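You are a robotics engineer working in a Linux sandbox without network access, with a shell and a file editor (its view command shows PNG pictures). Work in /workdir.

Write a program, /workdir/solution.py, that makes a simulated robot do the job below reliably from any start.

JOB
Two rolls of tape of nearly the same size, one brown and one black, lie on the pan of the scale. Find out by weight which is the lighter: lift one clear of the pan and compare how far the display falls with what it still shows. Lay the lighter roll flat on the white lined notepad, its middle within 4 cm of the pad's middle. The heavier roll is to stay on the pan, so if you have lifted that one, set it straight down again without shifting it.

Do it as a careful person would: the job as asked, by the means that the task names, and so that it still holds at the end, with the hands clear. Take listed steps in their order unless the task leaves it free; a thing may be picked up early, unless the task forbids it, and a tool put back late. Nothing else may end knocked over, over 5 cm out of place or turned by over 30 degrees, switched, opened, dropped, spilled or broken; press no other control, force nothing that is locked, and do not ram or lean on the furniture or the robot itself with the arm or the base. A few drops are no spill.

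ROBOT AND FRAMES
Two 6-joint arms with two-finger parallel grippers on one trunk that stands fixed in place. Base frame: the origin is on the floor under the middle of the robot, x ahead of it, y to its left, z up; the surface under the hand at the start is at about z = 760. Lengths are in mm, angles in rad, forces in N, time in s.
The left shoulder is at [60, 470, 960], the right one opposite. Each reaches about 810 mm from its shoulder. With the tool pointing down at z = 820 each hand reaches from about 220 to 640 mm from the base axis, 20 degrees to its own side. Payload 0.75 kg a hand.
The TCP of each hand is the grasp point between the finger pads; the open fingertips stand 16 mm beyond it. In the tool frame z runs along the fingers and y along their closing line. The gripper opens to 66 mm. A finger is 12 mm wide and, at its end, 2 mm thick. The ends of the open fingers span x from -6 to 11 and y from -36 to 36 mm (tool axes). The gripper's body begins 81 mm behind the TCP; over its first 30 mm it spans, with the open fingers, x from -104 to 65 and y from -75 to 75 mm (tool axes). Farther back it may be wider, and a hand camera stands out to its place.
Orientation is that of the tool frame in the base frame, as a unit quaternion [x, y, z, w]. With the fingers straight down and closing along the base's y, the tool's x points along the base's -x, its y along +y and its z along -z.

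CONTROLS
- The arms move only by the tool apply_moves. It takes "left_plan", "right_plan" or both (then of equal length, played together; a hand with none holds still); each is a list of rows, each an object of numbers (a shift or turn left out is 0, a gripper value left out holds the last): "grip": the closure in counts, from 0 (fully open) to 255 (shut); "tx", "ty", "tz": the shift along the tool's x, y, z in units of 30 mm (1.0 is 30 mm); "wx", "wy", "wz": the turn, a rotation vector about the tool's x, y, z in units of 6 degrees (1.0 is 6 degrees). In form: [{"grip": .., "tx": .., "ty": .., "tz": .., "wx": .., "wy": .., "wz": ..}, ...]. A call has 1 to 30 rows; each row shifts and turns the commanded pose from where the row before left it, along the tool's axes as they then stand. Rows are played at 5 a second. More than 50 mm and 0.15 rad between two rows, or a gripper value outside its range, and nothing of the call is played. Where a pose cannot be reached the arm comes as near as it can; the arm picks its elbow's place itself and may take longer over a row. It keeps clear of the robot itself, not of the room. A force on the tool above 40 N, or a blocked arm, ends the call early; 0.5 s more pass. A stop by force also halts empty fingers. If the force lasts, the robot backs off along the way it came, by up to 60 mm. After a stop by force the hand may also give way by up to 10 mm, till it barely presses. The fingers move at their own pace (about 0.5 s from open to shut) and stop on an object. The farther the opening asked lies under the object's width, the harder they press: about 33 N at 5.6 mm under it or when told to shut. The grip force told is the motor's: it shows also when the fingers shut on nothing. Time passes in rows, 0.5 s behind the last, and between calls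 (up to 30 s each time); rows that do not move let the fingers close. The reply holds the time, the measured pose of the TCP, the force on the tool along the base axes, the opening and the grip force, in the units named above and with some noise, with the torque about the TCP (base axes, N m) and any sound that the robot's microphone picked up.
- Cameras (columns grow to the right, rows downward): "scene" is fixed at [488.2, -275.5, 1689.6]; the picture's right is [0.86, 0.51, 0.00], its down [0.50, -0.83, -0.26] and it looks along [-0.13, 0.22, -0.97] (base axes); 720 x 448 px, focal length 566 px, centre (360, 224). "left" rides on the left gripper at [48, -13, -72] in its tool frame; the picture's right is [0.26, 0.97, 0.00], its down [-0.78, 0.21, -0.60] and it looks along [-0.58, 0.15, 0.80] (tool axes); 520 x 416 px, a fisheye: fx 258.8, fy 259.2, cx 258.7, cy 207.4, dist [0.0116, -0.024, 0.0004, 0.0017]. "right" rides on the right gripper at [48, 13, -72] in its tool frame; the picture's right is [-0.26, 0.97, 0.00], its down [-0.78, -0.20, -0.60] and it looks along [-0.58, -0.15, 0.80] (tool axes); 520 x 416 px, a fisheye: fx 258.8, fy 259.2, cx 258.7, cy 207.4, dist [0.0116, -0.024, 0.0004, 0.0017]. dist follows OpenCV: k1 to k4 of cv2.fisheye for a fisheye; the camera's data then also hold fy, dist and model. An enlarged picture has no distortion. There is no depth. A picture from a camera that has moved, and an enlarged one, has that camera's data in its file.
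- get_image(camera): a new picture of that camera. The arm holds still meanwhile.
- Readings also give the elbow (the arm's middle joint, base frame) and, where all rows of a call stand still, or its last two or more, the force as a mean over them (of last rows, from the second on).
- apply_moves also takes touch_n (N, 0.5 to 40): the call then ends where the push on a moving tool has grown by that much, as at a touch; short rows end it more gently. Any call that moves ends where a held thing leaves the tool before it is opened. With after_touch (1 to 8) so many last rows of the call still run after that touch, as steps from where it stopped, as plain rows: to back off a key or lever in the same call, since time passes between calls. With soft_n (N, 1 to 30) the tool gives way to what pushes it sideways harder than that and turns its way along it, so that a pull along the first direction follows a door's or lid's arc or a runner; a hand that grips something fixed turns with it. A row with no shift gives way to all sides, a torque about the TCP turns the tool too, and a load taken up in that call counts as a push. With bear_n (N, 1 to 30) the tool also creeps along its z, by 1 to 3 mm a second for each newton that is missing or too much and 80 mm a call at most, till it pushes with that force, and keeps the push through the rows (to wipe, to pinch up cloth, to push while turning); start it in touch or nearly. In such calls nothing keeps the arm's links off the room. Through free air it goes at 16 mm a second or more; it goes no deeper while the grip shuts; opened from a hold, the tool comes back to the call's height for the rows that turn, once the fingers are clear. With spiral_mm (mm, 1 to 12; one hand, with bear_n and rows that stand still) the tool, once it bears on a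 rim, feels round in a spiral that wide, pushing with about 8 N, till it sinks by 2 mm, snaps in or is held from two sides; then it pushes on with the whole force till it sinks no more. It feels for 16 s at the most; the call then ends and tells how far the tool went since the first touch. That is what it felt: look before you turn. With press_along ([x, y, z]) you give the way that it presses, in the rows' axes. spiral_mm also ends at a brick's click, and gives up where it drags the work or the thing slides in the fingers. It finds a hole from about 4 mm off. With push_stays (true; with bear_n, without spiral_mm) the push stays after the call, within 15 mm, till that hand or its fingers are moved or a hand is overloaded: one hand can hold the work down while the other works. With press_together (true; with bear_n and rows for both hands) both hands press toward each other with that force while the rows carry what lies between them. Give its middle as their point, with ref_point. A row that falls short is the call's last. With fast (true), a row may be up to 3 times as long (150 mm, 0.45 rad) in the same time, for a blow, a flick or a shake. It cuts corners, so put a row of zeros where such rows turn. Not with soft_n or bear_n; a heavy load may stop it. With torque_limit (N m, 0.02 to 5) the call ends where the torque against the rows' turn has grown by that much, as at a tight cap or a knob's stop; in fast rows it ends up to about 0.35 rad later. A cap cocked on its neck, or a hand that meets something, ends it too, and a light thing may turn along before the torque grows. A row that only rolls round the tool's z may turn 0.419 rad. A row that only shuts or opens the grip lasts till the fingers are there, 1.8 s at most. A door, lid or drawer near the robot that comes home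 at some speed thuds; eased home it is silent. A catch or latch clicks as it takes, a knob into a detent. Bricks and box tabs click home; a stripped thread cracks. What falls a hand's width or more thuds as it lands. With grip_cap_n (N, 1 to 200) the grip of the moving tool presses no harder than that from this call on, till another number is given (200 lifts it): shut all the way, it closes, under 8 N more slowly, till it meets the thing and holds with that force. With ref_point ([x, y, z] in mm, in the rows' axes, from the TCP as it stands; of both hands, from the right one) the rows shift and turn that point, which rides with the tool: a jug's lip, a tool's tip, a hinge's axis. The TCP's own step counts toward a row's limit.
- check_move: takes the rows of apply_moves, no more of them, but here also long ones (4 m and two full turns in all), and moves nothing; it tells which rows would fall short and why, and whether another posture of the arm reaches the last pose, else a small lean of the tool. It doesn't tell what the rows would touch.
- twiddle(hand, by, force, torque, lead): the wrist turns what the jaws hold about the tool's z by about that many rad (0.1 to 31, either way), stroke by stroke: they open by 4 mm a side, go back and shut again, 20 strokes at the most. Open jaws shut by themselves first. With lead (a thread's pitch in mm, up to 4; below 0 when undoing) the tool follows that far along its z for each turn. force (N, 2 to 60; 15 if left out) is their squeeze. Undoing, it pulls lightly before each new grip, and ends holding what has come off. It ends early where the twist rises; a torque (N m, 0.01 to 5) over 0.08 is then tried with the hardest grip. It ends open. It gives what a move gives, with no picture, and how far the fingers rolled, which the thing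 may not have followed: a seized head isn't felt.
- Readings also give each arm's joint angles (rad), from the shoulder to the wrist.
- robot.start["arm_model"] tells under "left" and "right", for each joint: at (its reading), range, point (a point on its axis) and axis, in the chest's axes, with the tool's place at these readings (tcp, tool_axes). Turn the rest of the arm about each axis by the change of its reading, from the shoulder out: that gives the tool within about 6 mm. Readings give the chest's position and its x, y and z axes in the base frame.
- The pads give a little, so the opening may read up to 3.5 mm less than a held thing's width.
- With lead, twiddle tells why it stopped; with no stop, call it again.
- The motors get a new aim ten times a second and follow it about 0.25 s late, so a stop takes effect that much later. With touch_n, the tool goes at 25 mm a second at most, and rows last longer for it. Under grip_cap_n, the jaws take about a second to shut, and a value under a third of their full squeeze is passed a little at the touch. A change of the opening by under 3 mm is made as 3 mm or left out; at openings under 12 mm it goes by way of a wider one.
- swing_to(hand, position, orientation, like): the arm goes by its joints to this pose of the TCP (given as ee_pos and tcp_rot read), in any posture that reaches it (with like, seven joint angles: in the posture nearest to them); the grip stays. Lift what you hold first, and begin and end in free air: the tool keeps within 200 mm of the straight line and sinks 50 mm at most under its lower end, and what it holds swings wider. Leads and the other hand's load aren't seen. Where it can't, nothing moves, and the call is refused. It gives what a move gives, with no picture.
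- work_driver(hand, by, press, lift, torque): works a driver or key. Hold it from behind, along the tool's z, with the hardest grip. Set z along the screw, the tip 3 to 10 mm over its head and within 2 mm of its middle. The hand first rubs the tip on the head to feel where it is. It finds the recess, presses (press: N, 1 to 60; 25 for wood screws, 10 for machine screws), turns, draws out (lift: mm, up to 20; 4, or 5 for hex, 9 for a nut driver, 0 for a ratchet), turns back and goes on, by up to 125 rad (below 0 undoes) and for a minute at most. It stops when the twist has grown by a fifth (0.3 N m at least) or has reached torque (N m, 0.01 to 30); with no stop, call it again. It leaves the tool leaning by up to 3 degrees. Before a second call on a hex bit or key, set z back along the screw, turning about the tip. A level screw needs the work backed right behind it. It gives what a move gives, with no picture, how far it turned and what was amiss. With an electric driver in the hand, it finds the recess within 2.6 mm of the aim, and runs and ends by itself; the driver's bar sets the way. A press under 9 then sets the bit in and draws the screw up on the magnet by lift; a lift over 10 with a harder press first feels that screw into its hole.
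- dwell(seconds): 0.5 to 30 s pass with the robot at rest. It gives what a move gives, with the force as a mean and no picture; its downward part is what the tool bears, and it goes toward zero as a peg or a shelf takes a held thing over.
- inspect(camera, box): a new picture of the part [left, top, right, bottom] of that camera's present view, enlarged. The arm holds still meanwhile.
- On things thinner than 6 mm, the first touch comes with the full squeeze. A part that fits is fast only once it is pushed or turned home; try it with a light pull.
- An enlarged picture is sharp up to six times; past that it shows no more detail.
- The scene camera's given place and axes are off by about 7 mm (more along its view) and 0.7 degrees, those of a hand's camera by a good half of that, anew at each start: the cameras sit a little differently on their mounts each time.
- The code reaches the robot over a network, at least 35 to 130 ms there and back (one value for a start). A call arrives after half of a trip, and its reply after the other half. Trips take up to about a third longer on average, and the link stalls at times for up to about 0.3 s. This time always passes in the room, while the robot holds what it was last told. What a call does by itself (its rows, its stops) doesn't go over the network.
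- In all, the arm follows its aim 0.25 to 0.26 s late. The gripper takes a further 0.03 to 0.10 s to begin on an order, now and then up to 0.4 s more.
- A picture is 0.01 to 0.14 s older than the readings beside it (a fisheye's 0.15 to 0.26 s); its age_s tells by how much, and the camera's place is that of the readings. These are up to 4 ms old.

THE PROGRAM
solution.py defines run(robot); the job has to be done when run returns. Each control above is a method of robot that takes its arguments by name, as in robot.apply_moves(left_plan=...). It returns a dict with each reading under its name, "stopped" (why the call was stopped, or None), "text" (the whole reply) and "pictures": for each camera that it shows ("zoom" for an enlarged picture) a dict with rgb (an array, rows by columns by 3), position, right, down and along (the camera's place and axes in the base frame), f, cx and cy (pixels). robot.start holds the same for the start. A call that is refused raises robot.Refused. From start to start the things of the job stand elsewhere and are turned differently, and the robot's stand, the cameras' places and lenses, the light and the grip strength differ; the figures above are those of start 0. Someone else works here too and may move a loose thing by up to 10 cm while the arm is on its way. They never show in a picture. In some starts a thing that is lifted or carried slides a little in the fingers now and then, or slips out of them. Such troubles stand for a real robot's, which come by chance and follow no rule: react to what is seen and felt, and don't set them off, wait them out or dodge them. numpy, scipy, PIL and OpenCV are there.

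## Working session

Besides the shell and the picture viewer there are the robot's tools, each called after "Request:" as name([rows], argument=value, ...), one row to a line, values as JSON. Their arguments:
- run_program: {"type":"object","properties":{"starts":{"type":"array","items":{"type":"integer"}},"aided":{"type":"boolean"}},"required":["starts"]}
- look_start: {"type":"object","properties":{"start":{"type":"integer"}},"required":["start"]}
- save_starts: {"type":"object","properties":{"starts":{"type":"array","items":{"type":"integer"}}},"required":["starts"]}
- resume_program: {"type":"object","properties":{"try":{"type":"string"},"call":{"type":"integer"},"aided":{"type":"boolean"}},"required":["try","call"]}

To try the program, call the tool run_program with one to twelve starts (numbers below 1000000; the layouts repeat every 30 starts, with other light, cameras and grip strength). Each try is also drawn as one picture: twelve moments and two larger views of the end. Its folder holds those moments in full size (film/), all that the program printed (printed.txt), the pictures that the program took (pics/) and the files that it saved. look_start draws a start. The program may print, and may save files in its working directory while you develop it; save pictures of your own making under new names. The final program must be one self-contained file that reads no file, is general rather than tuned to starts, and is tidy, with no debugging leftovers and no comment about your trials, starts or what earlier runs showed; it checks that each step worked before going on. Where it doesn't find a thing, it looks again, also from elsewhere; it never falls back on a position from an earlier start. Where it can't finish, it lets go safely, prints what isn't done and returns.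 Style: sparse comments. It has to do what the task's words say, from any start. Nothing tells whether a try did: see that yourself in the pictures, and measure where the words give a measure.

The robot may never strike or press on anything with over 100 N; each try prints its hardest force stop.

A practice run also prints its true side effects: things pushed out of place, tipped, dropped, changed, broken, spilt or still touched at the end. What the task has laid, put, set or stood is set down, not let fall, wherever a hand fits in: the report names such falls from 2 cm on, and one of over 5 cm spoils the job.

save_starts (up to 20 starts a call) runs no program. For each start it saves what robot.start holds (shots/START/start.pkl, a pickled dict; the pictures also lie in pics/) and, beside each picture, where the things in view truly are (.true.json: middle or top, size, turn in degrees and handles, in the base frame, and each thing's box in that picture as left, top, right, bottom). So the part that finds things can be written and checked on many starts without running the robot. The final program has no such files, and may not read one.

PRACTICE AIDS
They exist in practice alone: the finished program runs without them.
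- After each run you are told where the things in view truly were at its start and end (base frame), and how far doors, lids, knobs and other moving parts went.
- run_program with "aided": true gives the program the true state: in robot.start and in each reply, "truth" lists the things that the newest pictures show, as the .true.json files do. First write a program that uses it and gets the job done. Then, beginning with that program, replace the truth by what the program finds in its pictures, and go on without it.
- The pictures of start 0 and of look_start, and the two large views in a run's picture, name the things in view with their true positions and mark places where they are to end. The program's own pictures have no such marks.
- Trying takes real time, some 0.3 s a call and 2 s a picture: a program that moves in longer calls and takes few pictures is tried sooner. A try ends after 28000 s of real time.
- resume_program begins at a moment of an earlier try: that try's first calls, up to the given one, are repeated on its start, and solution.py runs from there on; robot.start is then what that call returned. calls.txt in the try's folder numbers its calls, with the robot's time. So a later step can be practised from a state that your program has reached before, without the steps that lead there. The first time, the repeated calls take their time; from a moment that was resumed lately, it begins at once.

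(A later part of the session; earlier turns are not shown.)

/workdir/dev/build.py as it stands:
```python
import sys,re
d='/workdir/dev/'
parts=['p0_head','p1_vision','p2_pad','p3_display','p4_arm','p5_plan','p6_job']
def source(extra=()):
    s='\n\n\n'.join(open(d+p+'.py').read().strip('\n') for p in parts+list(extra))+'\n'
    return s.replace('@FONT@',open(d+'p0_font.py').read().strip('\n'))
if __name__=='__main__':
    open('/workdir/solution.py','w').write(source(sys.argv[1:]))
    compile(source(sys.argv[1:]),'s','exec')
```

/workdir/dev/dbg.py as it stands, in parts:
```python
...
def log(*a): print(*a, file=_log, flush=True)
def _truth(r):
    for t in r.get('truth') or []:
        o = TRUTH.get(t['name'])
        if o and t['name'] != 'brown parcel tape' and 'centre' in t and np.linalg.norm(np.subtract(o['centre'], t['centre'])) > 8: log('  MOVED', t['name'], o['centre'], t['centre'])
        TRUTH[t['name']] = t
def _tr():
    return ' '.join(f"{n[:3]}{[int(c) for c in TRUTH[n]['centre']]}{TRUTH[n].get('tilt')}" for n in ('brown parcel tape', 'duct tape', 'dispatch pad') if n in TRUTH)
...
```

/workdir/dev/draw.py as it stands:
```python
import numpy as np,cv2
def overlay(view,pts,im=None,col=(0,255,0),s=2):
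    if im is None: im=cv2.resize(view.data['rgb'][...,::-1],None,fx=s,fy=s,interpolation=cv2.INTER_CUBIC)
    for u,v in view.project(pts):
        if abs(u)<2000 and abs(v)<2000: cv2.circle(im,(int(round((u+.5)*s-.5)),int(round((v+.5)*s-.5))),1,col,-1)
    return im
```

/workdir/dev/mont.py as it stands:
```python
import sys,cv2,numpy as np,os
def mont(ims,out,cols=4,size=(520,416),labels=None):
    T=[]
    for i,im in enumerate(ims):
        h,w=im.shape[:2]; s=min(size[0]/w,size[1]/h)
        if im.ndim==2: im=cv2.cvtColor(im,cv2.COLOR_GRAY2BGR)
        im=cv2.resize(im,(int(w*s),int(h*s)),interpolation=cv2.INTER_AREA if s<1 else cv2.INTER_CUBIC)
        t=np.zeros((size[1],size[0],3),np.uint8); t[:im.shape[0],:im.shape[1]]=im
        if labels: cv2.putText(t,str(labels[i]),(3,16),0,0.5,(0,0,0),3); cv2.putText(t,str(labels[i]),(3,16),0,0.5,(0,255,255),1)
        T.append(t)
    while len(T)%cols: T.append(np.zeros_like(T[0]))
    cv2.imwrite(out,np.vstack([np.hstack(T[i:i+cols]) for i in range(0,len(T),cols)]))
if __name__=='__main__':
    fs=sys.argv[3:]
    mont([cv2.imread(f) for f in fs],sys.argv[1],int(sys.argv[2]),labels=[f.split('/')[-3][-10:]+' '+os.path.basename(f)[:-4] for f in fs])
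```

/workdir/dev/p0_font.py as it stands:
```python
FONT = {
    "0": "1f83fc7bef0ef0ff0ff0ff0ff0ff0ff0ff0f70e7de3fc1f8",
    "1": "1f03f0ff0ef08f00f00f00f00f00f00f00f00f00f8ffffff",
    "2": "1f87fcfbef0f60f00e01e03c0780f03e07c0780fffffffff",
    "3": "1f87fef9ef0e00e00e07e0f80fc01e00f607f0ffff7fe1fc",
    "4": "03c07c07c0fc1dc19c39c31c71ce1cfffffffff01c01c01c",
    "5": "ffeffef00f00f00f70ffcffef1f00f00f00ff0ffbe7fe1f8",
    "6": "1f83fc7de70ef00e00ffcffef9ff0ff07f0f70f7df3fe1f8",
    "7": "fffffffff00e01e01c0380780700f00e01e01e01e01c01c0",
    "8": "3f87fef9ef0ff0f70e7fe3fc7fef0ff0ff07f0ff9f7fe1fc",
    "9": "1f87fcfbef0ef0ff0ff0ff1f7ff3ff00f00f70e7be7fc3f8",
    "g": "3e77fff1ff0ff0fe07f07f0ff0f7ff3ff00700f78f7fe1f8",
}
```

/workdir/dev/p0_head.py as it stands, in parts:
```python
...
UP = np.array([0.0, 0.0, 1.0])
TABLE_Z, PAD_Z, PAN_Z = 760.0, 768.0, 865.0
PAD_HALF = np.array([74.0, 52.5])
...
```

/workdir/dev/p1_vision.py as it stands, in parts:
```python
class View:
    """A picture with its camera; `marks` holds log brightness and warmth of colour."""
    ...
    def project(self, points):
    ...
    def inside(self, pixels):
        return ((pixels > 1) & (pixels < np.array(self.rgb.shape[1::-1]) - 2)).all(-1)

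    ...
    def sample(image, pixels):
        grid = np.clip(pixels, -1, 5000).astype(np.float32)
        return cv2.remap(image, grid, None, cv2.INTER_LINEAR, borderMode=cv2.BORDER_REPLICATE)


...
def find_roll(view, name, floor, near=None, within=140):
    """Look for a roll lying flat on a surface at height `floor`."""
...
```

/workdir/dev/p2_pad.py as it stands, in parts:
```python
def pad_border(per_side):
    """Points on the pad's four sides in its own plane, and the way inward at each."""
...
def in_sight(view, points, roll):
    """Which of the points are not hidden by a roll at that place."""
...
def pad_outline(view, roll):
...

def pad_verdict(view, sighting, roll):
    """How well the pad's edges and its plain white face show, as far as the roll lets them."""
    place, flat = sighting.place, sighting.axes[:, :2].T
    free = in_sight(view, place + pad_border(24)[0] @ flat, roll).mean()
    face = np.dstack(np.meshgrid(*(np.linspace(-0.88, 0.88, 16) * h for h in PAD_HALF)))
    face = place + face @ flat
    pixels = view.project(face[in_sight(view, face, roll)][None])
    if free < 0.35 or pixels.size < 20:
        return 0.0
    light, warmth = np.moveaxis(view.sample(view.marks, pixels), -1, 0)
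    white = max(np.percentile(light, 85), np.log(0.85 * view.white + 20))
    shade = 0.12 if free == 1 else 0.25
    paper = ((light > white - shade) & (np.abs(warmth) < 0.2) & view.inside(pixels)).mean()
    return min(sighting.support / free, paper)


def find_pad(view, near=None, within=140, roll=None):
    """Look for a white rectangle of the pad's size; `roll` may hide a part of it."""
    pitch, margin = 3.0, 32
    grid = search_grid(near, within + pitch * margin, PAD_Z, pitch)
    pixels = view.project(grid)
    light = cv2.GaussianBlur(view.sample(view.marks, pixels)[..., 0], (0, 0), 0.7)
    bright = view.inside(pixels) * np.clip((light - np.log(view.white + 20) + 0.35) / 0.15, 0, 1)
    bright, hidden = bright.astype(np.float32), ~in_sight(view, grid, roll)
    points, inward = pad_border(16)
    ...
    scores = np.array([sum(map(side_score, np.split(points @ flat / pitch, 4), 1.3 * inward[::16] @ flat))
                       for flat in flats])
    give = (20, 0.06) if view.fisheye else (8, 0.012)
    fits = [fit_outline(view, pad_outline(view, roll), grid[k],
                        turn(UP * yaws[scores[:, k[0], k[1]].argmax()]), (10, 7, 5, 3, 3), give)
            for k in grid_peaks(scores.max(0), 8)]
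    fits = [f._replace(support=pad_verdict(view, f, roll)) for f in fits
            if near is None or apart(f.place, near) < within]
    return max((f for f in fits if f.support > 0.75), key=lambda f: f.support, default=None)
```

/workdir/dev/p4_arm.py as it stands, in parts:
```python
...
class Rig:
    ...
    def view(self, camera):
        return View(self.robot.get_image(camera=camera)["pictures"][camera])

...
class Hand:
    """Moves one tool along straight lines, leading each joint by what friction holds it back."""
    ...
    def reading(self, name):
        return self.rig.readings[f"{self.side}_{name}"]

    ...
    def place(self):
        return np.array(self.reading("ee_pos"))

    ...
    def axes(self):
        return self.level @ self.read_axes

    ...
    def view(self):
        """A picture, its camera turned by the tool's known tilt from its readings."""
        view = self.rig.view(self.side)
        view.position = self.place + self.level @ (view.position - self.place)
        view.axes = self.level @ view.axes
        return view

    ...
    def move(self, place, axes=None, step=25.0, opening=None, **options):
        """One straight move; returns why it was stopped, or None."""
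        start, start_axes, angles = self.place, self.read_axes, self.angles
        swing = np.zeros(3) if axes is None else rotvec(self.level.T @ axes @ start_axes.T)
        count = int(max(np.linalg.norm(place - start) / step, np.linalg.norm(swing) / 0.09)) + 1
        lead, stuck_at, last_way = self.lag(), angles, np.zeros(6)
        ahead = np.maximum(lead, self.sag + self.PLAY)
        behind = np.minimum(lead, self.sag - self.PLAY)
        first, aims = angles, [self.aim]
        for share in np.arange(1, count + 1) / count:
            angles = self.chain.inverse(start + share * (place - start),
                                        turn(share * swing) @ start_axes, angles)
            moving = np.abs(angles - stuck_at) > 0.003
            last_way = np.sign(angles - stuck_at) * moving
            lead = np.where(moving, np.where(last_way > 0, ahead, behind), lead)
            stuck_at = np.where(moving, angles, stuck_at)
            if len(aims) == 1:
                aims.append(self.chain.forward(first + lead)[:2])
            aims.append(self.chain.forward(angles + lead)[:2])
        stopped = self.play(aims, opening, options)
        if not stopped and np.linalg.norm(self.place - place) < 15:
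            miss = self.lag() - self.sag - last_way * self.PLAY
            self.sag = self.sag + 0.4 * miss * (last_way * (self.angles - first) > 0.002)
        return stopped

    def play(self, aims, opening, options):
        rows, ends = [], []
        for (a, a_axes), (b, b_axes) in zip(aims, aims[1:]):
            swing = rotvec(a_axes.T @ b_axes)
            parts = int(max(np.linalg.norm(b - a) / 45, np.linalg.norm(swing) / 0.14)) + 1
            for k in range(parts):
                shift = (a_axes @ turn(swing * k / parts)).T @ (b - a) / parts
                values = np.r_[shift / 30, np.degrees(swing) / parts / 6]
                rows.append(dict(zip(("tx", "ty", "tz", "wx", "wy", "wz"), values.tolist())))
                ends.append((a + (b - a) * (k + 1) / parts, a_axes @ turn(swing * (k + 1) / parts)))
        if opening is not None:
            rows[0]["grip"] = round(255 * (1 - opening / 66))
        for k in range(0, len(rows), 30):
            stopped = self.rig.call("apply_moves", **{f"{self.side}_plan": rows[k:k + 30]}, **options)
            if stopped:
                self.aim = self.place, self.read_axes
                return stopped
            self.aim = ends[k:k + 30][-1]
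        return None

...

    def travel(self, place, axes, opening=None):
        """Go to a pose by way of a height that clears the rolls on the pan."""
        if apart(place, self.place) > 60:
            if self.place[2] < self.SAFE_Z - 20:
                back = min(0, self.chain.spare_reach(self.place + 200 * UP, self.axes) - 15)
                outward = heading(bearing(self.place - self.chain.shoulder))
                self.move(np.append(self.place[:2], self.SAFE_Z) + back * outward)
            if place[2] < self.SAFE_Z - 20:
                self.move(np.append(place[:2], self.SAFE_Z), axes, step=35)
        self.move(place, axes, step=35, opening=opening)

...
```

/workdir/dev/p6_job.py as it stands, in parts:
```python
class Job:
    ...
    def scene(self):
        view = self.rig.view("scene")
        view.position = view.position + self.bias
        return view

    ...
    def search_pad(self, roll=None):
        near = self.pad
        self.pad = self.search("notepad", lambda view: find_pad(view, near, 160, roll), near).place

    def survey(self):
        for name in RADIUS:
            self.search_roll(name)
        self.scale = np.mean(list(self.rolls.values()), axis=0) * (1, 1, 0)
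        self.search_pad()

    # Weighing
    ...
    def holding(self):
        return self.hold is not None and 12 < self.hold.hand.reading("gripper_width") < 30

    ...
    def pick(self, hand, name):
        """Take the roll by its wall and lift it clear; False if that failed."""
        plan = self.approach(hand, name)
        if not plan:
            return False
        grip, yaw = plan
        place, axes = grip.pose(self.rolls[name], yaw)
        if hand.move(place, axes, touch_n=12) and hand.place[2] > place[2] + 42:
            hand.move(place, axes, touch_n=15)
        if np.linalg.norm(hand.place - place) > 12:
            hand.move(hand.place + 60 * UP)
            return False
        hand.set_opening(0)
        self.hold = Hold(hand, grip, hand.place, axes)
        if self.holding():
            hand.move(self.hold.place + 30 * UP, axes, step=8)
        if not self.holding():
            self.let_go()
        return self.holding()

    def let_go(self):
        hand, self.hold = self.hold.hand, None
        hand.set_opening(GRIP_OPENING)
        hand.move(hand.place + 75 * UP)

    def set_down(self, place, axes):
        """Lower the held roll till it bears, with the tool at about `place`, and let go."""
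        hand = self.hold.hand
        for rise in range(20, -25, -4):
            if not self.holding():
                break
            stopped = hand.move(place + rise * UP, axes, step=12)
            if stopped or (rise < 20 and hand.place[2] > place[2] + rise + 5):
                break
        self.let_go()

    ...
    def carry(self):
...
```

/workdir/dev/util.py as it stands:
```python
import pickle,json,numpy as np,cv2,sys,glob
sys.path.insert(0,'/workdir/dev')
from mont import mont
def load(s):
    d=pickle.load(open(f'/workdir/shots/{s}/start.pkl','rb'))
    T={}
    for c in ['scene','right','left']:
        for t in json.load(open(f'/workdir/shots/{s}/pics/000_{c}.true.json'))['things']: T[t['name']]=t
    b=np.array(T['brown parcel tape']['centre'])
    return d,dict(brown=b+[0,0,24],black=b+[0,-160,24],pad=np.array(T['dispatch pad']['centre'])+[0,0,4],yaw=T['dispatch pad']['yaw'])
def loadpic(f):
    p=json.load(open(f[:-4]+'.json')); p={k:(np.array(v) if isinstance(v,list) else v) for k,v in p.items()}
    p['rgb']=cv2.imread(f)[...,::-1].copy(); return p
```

```bash
cd /workdir; cut -c1-230 runs/007_start23/log.txt | tail -42
```

```text
  MOVED mat grip pack [521.0, 390.0, 776.0] [513.0, 301.0, 776.0]
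  MOVED mat grip pack [513.0, 301.0, 776.0] [520.0, 434.0, 776.0]
  MOVED mat grip pack [520.0, 434.0, 776.0] [511.0, 346.0, 776.0]
  MOVED mat grip pack [511.0, 346.0, 776.0] [519.0, 345.0, 768.0]
  MOVED mat grip pack [519.0, 345.0, 768.0] [521.0, 390.0, 776.0]
  t59.0 r to [504.6 -45.7 912.5] err [-0.7  0.6  0.2] [0.2 0.  0.1] F [2.4, 3.6, 4.9] w 20.9 20.9 bro[529, -75, 897]0 duc[540, -236, 889]0 dis[410, 134, 764]0
  MOVED mat grip pack [521.0, 390.0, 776.0] [513.0, 301.0, 776.0]
  MOVED mat grip pack [513.0, 301.0, 776.0] [520.0, 434.0, 776.0]
  MOVED mat grip pack [520.0, 434.0, 776.0] [511.0, 346.0, 776.0]
  MOVED mat grip pack [511.0, 346.0, 776.0] [519.0, 345.0, 768.0]
  MOVED mat grip pack [519.0, 345.0, 768.0] [521.0, 390.0, 776.0]
  t60.0 r to [504.6 -45.7 908.5] err [ 0.6 -1.1 -1.2] [-0.2  0.3 -0.3] F [0.9, 1.3, 4.0] w 20.9 20.9 bro[530, -77, 892]0 duc[540, -236, 889]0 dis[410, 134, 764]0
  MOVED mat grip pack [521.0, 390.0, 776.0] [513.0, 301.0, 776.0]
  MOVED mat grip pack [513.0, 301.0, 776.0] [520.0, 434.0, 776.0]
  MOVED mat grip pack [520.0, 434.0, 776.0] [511.0, 346.0, 776.0]
  MOVED mat grip pack [511.0, 346.0, 776.0] [519.0, 345.0, 768.0]
  MOVED mat grip pack [519.0, 345.0, 768.0] [521.0, 390.0, 776.0]
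  t61.0 r to [504.6 -45.7 904.5] err [ 1.4 -1.1  0.5] [ 0.2 -0.5 -0.1] F [7.8, 7.8, 7.5] w 20.9 20.7 bro[531, -77, 889]0 duc[540, -236, 889]0 dis[410, 134, 764]0
  MOVED mat grip pack [521.0, 390.0, 776.0] [513.0, 301.0, 776.0]
  MOVED mat grip pack [513.0, 301.0, 776.0] [520.0, 434.0, 776.0]
  MOVED mat grip pack [520.0, 434.0, 776.0] [511.0, 346.0, 776.0]
  MOVED mat grip pack [511.0, 346.0, 776.0] [519.0, 345.0, 768.0]
  MOVED mat grip pack [519.0, 345.0, 768.0] [521.0, 390.0, 776.0]
  t61.9 r to [504.6 -45.7 900.5] err [ 1.3 -1.   4.4] [ 0.2 -0.6 -0. ] F [3.5, 3.9, 7.6] w 20.9 20.9 bro[531, -77, 889]0 duc[540, -236, 889]0 dis[410, 134, 764]0
  MOVED mat grip pack [521.0, 390.0, 776.0] [513.0, 301.0, 776.0]
  MOVED mat grip pack [513.0, 301.0, 776.0] [520.0, 434.0, 776.0]
  MOVED mat grip pack [520.0, 434.0, 776.0] [511.0, 346.0, 776.0]
  MOVED mat grip pack [511.0, 346.0, 776.0] [519.0, 345.0, 768.0]
  MOVED mat grip pack [519.0, 345.0, 768.0] [521.0, 390.0, 776.0]
  t62.9 r to [504.6 -45.7 896.5] err [2.3 0.3 8.5] [ 0.6 -1.   0.2] F [-7.8, -7.7, 9.0] w 20.9 21.3 bro[532, -75, 890]1 duc[540, -236, 889]0 dis[410, 134, 764]0
let_go [] bro[532, -75, 890]1 duc[540, -236, 889]0 dis[410, 134, 764]0
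  MOVED mat grip pack [521.0, 390.0, 776.0] [513.0, 301.0, 776.0]
  MOVED mat grip pack [513.0, 301.0, 776.0] [511.0, 346.0, 776.0]
  MOVED mat grip pack [511.0, 346.0, 776.0] [520.0, 434.0, 776.0]
  MOVED mat grip pack [520.0, 434.0, 776.0] [519.0, 345.0, 768.0]
  MOVED mat grip pack [519.0, 345.0, 768.0] [521.0, 390.0, 776.0]
  MOVED mat grip pack [521.0, 390.0, 776.0] [513.0, 301.0, 776.0]
  MOVED mat grip pack [513.0, 301.0, 776.0] [520.0, 434.0, 776.0]
  MOVED mat grip pack [520.0, 434.0, 776.0] [521.0, 390.0, 776.0]
  MOVED mat grip pack [521.0, 390.0, 776.0] [511.0, 346.0, 776.0]
  MOVED mat grip pack [511.0, 346.0, 776.0] [519.0, 345.0, 768.0]
  t65.8 r to [505.7 -45.2 972.7] err [-2.5  2.8  2.6]  F [-0.5, -1.0, -9.5] w 50.2 0.0 bro[532, -75, 889]0 duc[540, -236, 889]0 dis[410, 134, 764]0
```

View /workdir/runs/007_start13/film.png

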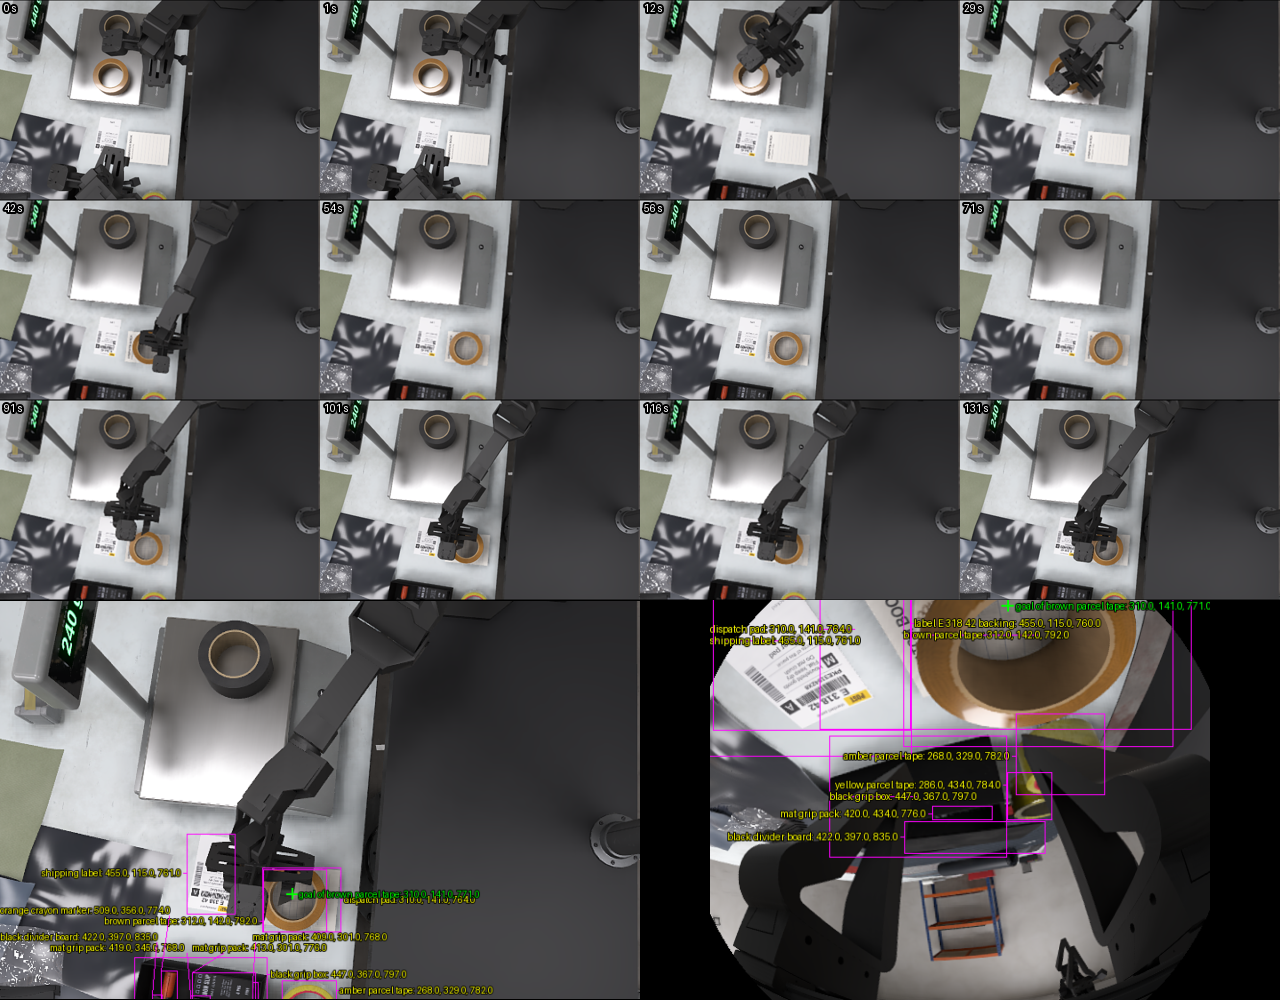

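```bash
cd /workdir; sed -i "s/if o and t\['name'\] != 'brown parcel tape' and/if o and t['name'] in ('duct tape', 'dispatch pad', 'parcel scale', 'shipping label') and/" dev/dbg.py; ls runs/007_start13/pics | grep -v json | grep -v zoom | tr '\n' ' '; echo; ls runs/007_start23/pics | grep -v json| grep -v zoom | tr '\n' ' '; grep -v MOVED runs/007_start23/log.txt | grep -E "find_|^[a-z]" | cut -c1-150 | tail -14
```

```text
000_left.png 000_right.png 000_scene.png 001_scene.png 002_scene.png 003_scene.png 005_left.png 012_right.png 015_right.png 032_scene.png 051_scene.png 052_scene.png 053_scene.png 055_left.png 059_right.png 063_right.png 067_left.png 071_right.png 075_right.png 077_right.png 079_right.png 084_scene.png 085_scene.png 087_left.png 091_left.png 095_left.png 
000_left.png 000_right.png 000_scene.png 001_scene.png 002_scene.png 003_scene.png 005_left.png 013_right.png 015_right.png 019_right.png 022_right.png 039_scene.png 040_scene.png 042_left.png 046_left.png 050_left.png grams -> 240
grams [] bro[528, -76, 920]1 duc[540, -236, 889]0 dis[410, 134, 764]0
grams -> 240
weigh -> brown
deliver ['brown'] bro[528, -75, 924]1 duc[540, -236, 889]0 dis[410, 134, 764]0
search_pad [] bro[529, -75, 927]1 duc[540, -236, 889]0 dis[410, 134, 764]0
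  find_pad fixed  None
  find_pad fixed  None
  find_pad hand  None
  find_pad hand  None
  find_pad hand  None
put_back [] bro[530, -74, 933]0 duc[540, -236, 889]0 dis[410, 134, 764]0
set_down [] bro[530, -74, 933]0 duc[540, -236, 889]0 dis[410, 134, 764]0
let_go [] bro[532, -75, 890]1 duc[540, -236, 889]0 dis[410, 134, 764]0
```

```bash
cd /workdir; a=runs/007_start13/pics; b=runs/007_start23/pics; python3 dev/mont.py dev/a.png 3 $a/052_scene.png $a/055_left.png $a/059_right.png $a/071_right.png $a/067_left.png $b/039_scene.png $b/042_left.png $b/046_left.png $b/022_right.png
```

```text
(no output)
```

View /workdir/dev/a.png

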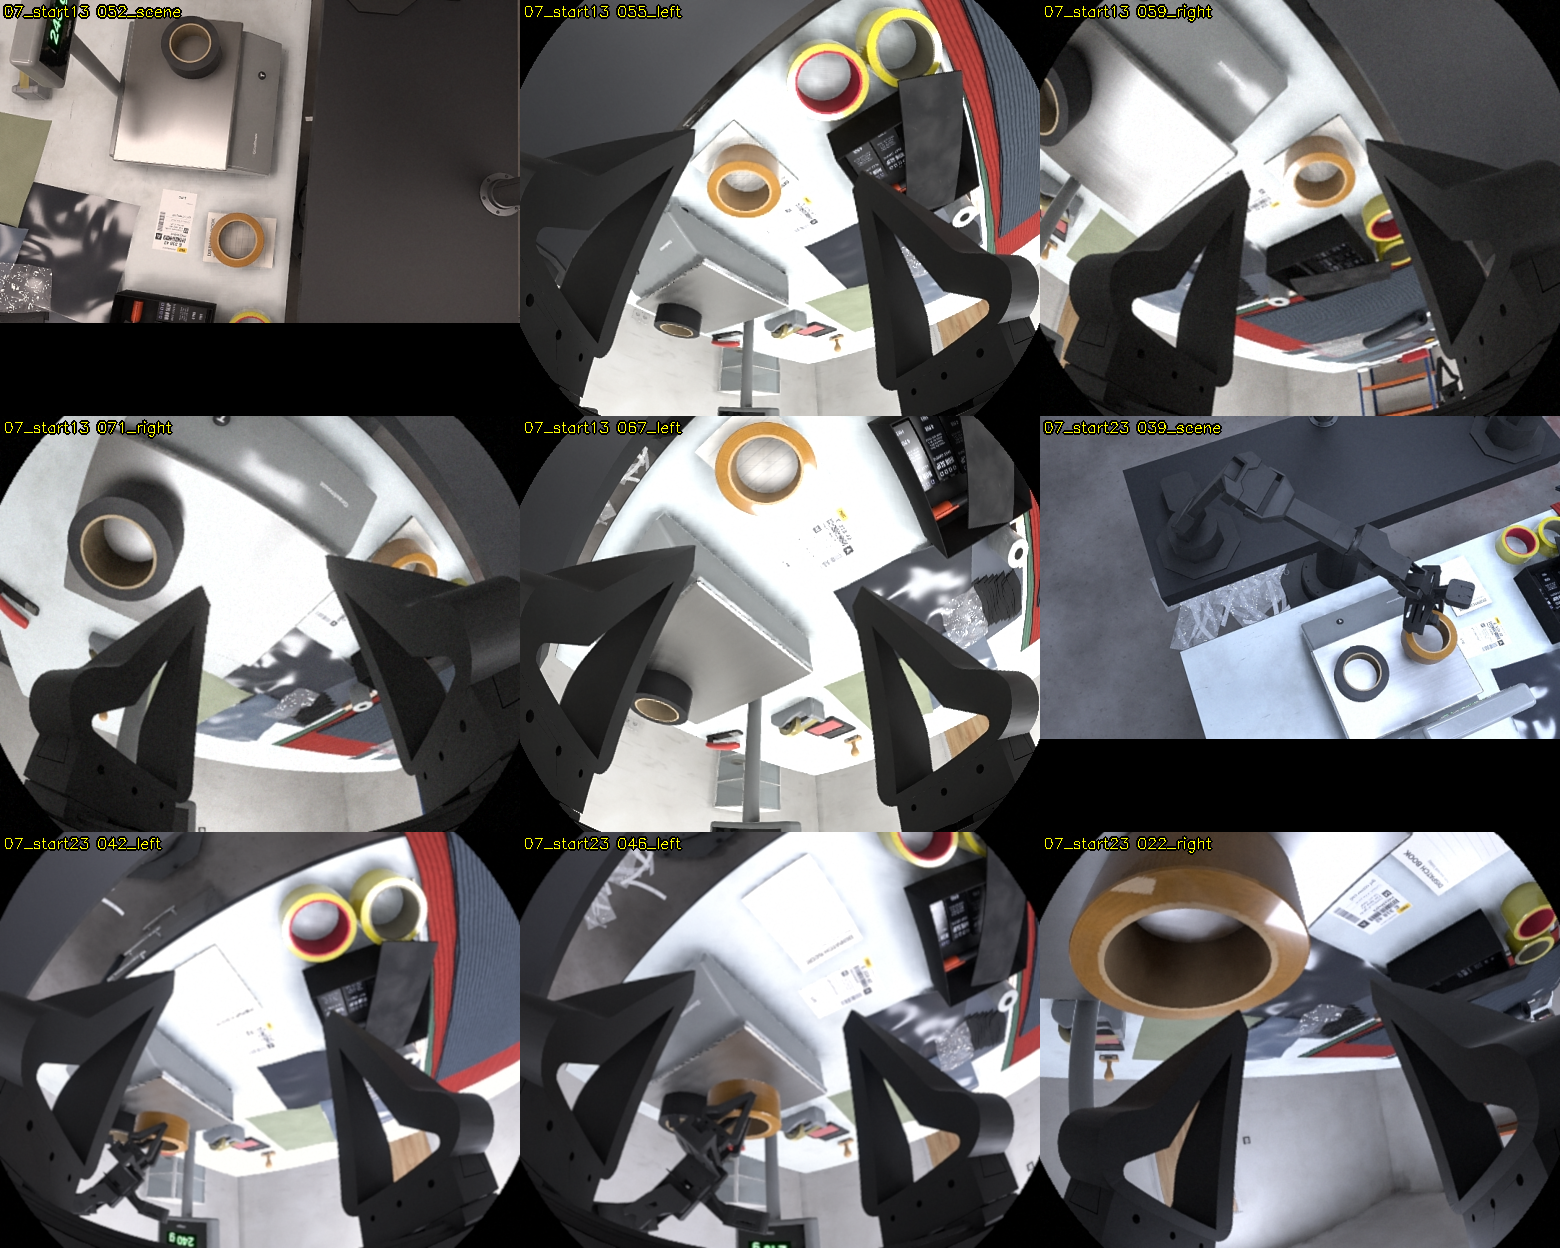

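```bash
cd /workdir; cat > dev/t7.py <<'EOF'
import sys,time,os; sys.path.insert(0,'/workdir/dev')
from util import *
from draw import overlay
import build; exec(build.source().replace('    return min(sighting.support / free, paper)','    print(place.round(),round(sighting.support,2),round(free,2),round(paper,2))\n    return min(sighting.support / free, paper)'))
ims=[]
for r,s in (('007_start13',13),('007_start1',1),('007_start2',2)):
    f=sorted(glob.glob(f'/workdir/runs/{r}/pics/*_scene.png')); 
    p0=find_pad(View(loadpic(f[0])))
    v=View(loadpic(f[5])); roll=find_roll(v,'brown',PAD_Z).place; print(r,'----',p0.place)
    g=find_pad(v,p0.place,160,roll)
    pts,_,_,e=pad_outline(v,roll)(p0.place,p0.axes)
    im=overlay(v,pts[e[:,0]>0],s=4); im=overlay(v,pts[e[:,0]==0],im,(0,0,255),s=4); u,w=(v.project(p0.place)*4).astype(int)
    ims.append(im[max(w-260,0):w+260,max(u-260,0):u+260])
mont(ims,'/workdir/dev/a.png',3,size=(520,520))
EOF
python3 dev/t7.py | grep -A4 -e ----
```

```text
007_start13 ---- [304.60602156 144.15494261 760.96312086]
[407.  80. 768.] 0.36 0.81 0.95
[270. 213. 767.] 0.32 0.77 0.96
[305. 144. 761.] 0.73 0.75 0.71
[444.  93. 770.] 0.32 0.96 0.97
--
007_start1 ---- [424.32502688 -16.54712035 762.56143354]
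[425. -17. 765.] 0.52 0.56 0.96
[ 365. -162.  769.] 0.43 1.0 0.97
[ 365. -126.  768.] 0.46 0.99 1.0
[387. -44. 768.] 0.31 0.7 0.96
--
007_start2 ---- [445.38469966 -38.49516036 767.05830553]
[445. -39. 766.] 0.7 0.73 0.98
[ 481. -170.  769.] 0.36 1.0 0.95
[ 476. -161.  768.] 0.24 0.82 1.0
[331. -26. 767.] 0.32 0.75 1.0
```

View /workdir/dev/a.png

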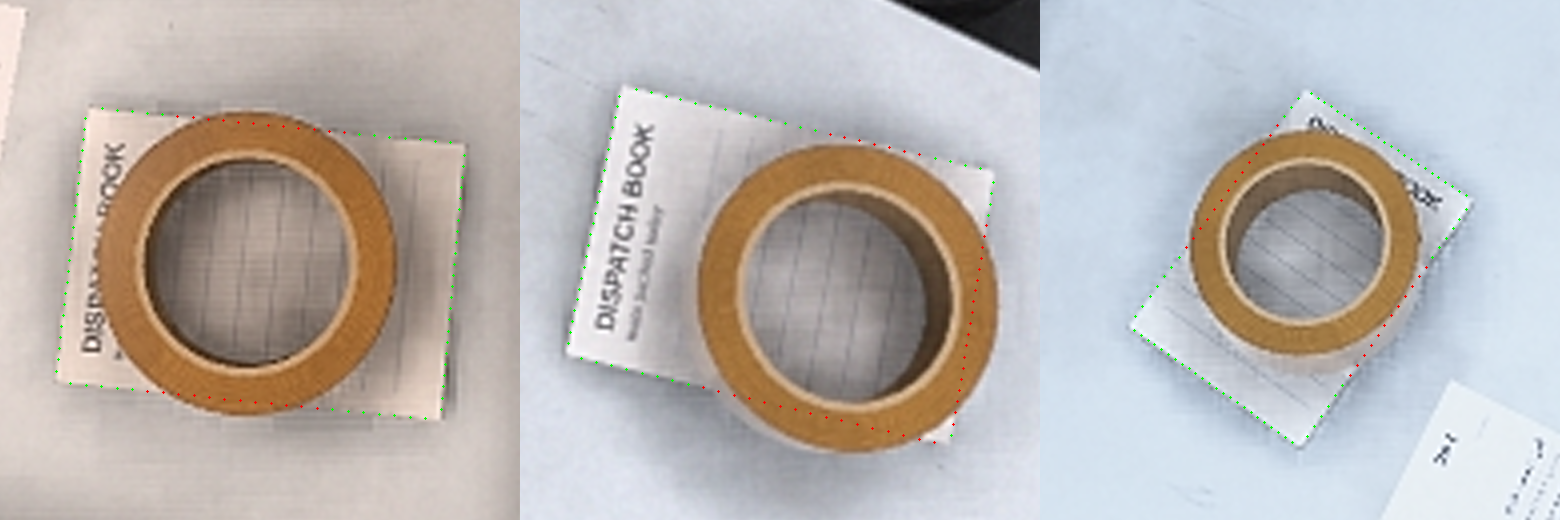

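```bash
cd /workdir; python3 - <<'EOF'
p='/workdir/dev/p2_pad.py'; s=open(p).read()
a=s.index('def pad_verdict'); b=s.index('def find_pad')
s=s[:a]+'''def pad_verdict(view, sighting, roll):
    """The share of the pad's free edges that show, or 0 if its face is not white."""
    place, flat = sighting.place, sighting.axes[:, :2].T
    free = in_sight(view, place + pad_border(24)[0] @ flat, roll).mean()
    face = np.dstack(np.meshgrid(*(np.linspace(-0.88, 0.88, 16) * h for h in PAD_HALF)))
    face = place + face @ flat
    pixels = view.project(face[in_sight(view, face, roll)][None])
    if free < 0.4 or pixels.size < 20:
        return 0.0
    light, warmth = np.moveaxis(view.sample(view.marks, pixels), -1, 0)
    white = max(np.percentile(light, 85), np.log(0.85 * view.white + 20))
    paper = (light > white - 0.25) & (np.abs(warmth) < 0.25) & view.inside(pixels)
    return sighting.support / free if paper.mean() > 0.5 else 0.0


'''+s[b:]
s=s.replace('''    return max((f for f in fits if f.support > 0.75), key=lambda f: f.support, default=None)''','''    least = 0.85 if view.fisheye else 0.7
    return max((f for f in fits if f.support > least), key=lambda f: f.support, default=None)''')
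open(p,'w').write(s)

p='/workdir/dev/p4_arm.py'; s=open(p).read()
s=s.replace('''    def travel(self''','''    def sink(self, depth):
        """Go on down in short steps till the tool stays behind; False if it met nothing."""
        behind = self.place[2] - self.aim[0][2]
        for _ in range(int(depth / 4)):
            if self.play([self.aim, (self.aim[0] - 4 * UP, self.aim[1])]):
                return True
            gap = self.place[2] - self.aim[0][2]
            if gap > behind + 5:
                return True
            behind = min(behind, gap)
        return False

    def travel(self''')
s=s.replace("def play(self, aims, opening, options):","def play(self, aims, opening=None, **options):").replace("self.play(aims, opening, options)","self.play(aims, opening, **options)")
open(p,'w').write(s)

p='/workdir/dev/p6_job.py'; s=open(p).read()
a=s.index('        for rise in range(20, -25, -4):'); b=s.index('        self.let_go()\n\n    def put_back')
s=s[:a]+'''        if self.holding():
            hand.move(place + 16 * UP, axes, step=12)
        if self.holding():
            hand.sink(44)
'''+s[b:]
s=s.replace('''            self.search_pad()
            self.carry()''','''            seen = find_pad(self.scene(), self.pad, 160)
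            self.pad = seen.place if seen else self.pad
            self.carry()''')
open(p,'w').write(s)
EOF
cat >> dev/dbg.py <<'EOF'
_play = Hand.play
def _play2(self, aims, *a, **k):
    s = _play(self, aims, *a, **k)
    if len(aims) == 2: log(f"   step gap {self.place - self.aim[0]} F {self.reading('wrist_force')}", _tr())
    return s
Hand.play = _play2
EOF
cat > dev/sum.py <<'EOF'
import sys,glob,re,numpy as np
for d in sorted(glob.glob(f'/workdir/runs/{sys.argv[1]}_start*'),key=lambda d:int(d.split('start')[1])):
    L=open(d+'/log.txt').read().split('\n')
    F=[np.linalg.norm(eval(m)) for l in L for m in re.findall(r'F (\[[^\]]*\])',l)]
    lg=[re.findall(r'bro(\[[^\]]*\]\d+)',l) for l in L if l.startswith('let_go')]
    w=[re.findall(r' w (\S+) (\S+)',L[i-1]) for i,l in enumerate(L) if l.startswith('pick -> True')]
    print(d.split('/')[-1],'maxF',round(max(F)),'picks',sum(l.startswith('pick [') for l in L),'w',w,'let_go',lg,'none',sum(l.endswith('None') and 'find_pad' in l for l in L))
    for l in L:
        if 'MOVED' in l or '!!' in l or 'read_grams fixed  None' in l or 'hand brown None' in l: print('     ',l[:260])
EOF
python3 dev/build.py dbg; python3 dev/t7.py | grep -A3 -e ----
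```

```text
007_start13 ---- [304.60602156 144.15494261 760.96312086]
007_start1 ---- [424.32502688 -16.54712035 762.56143354]
007_start2 ---- [445.38469966 -38.49516036 767.05830553]
```

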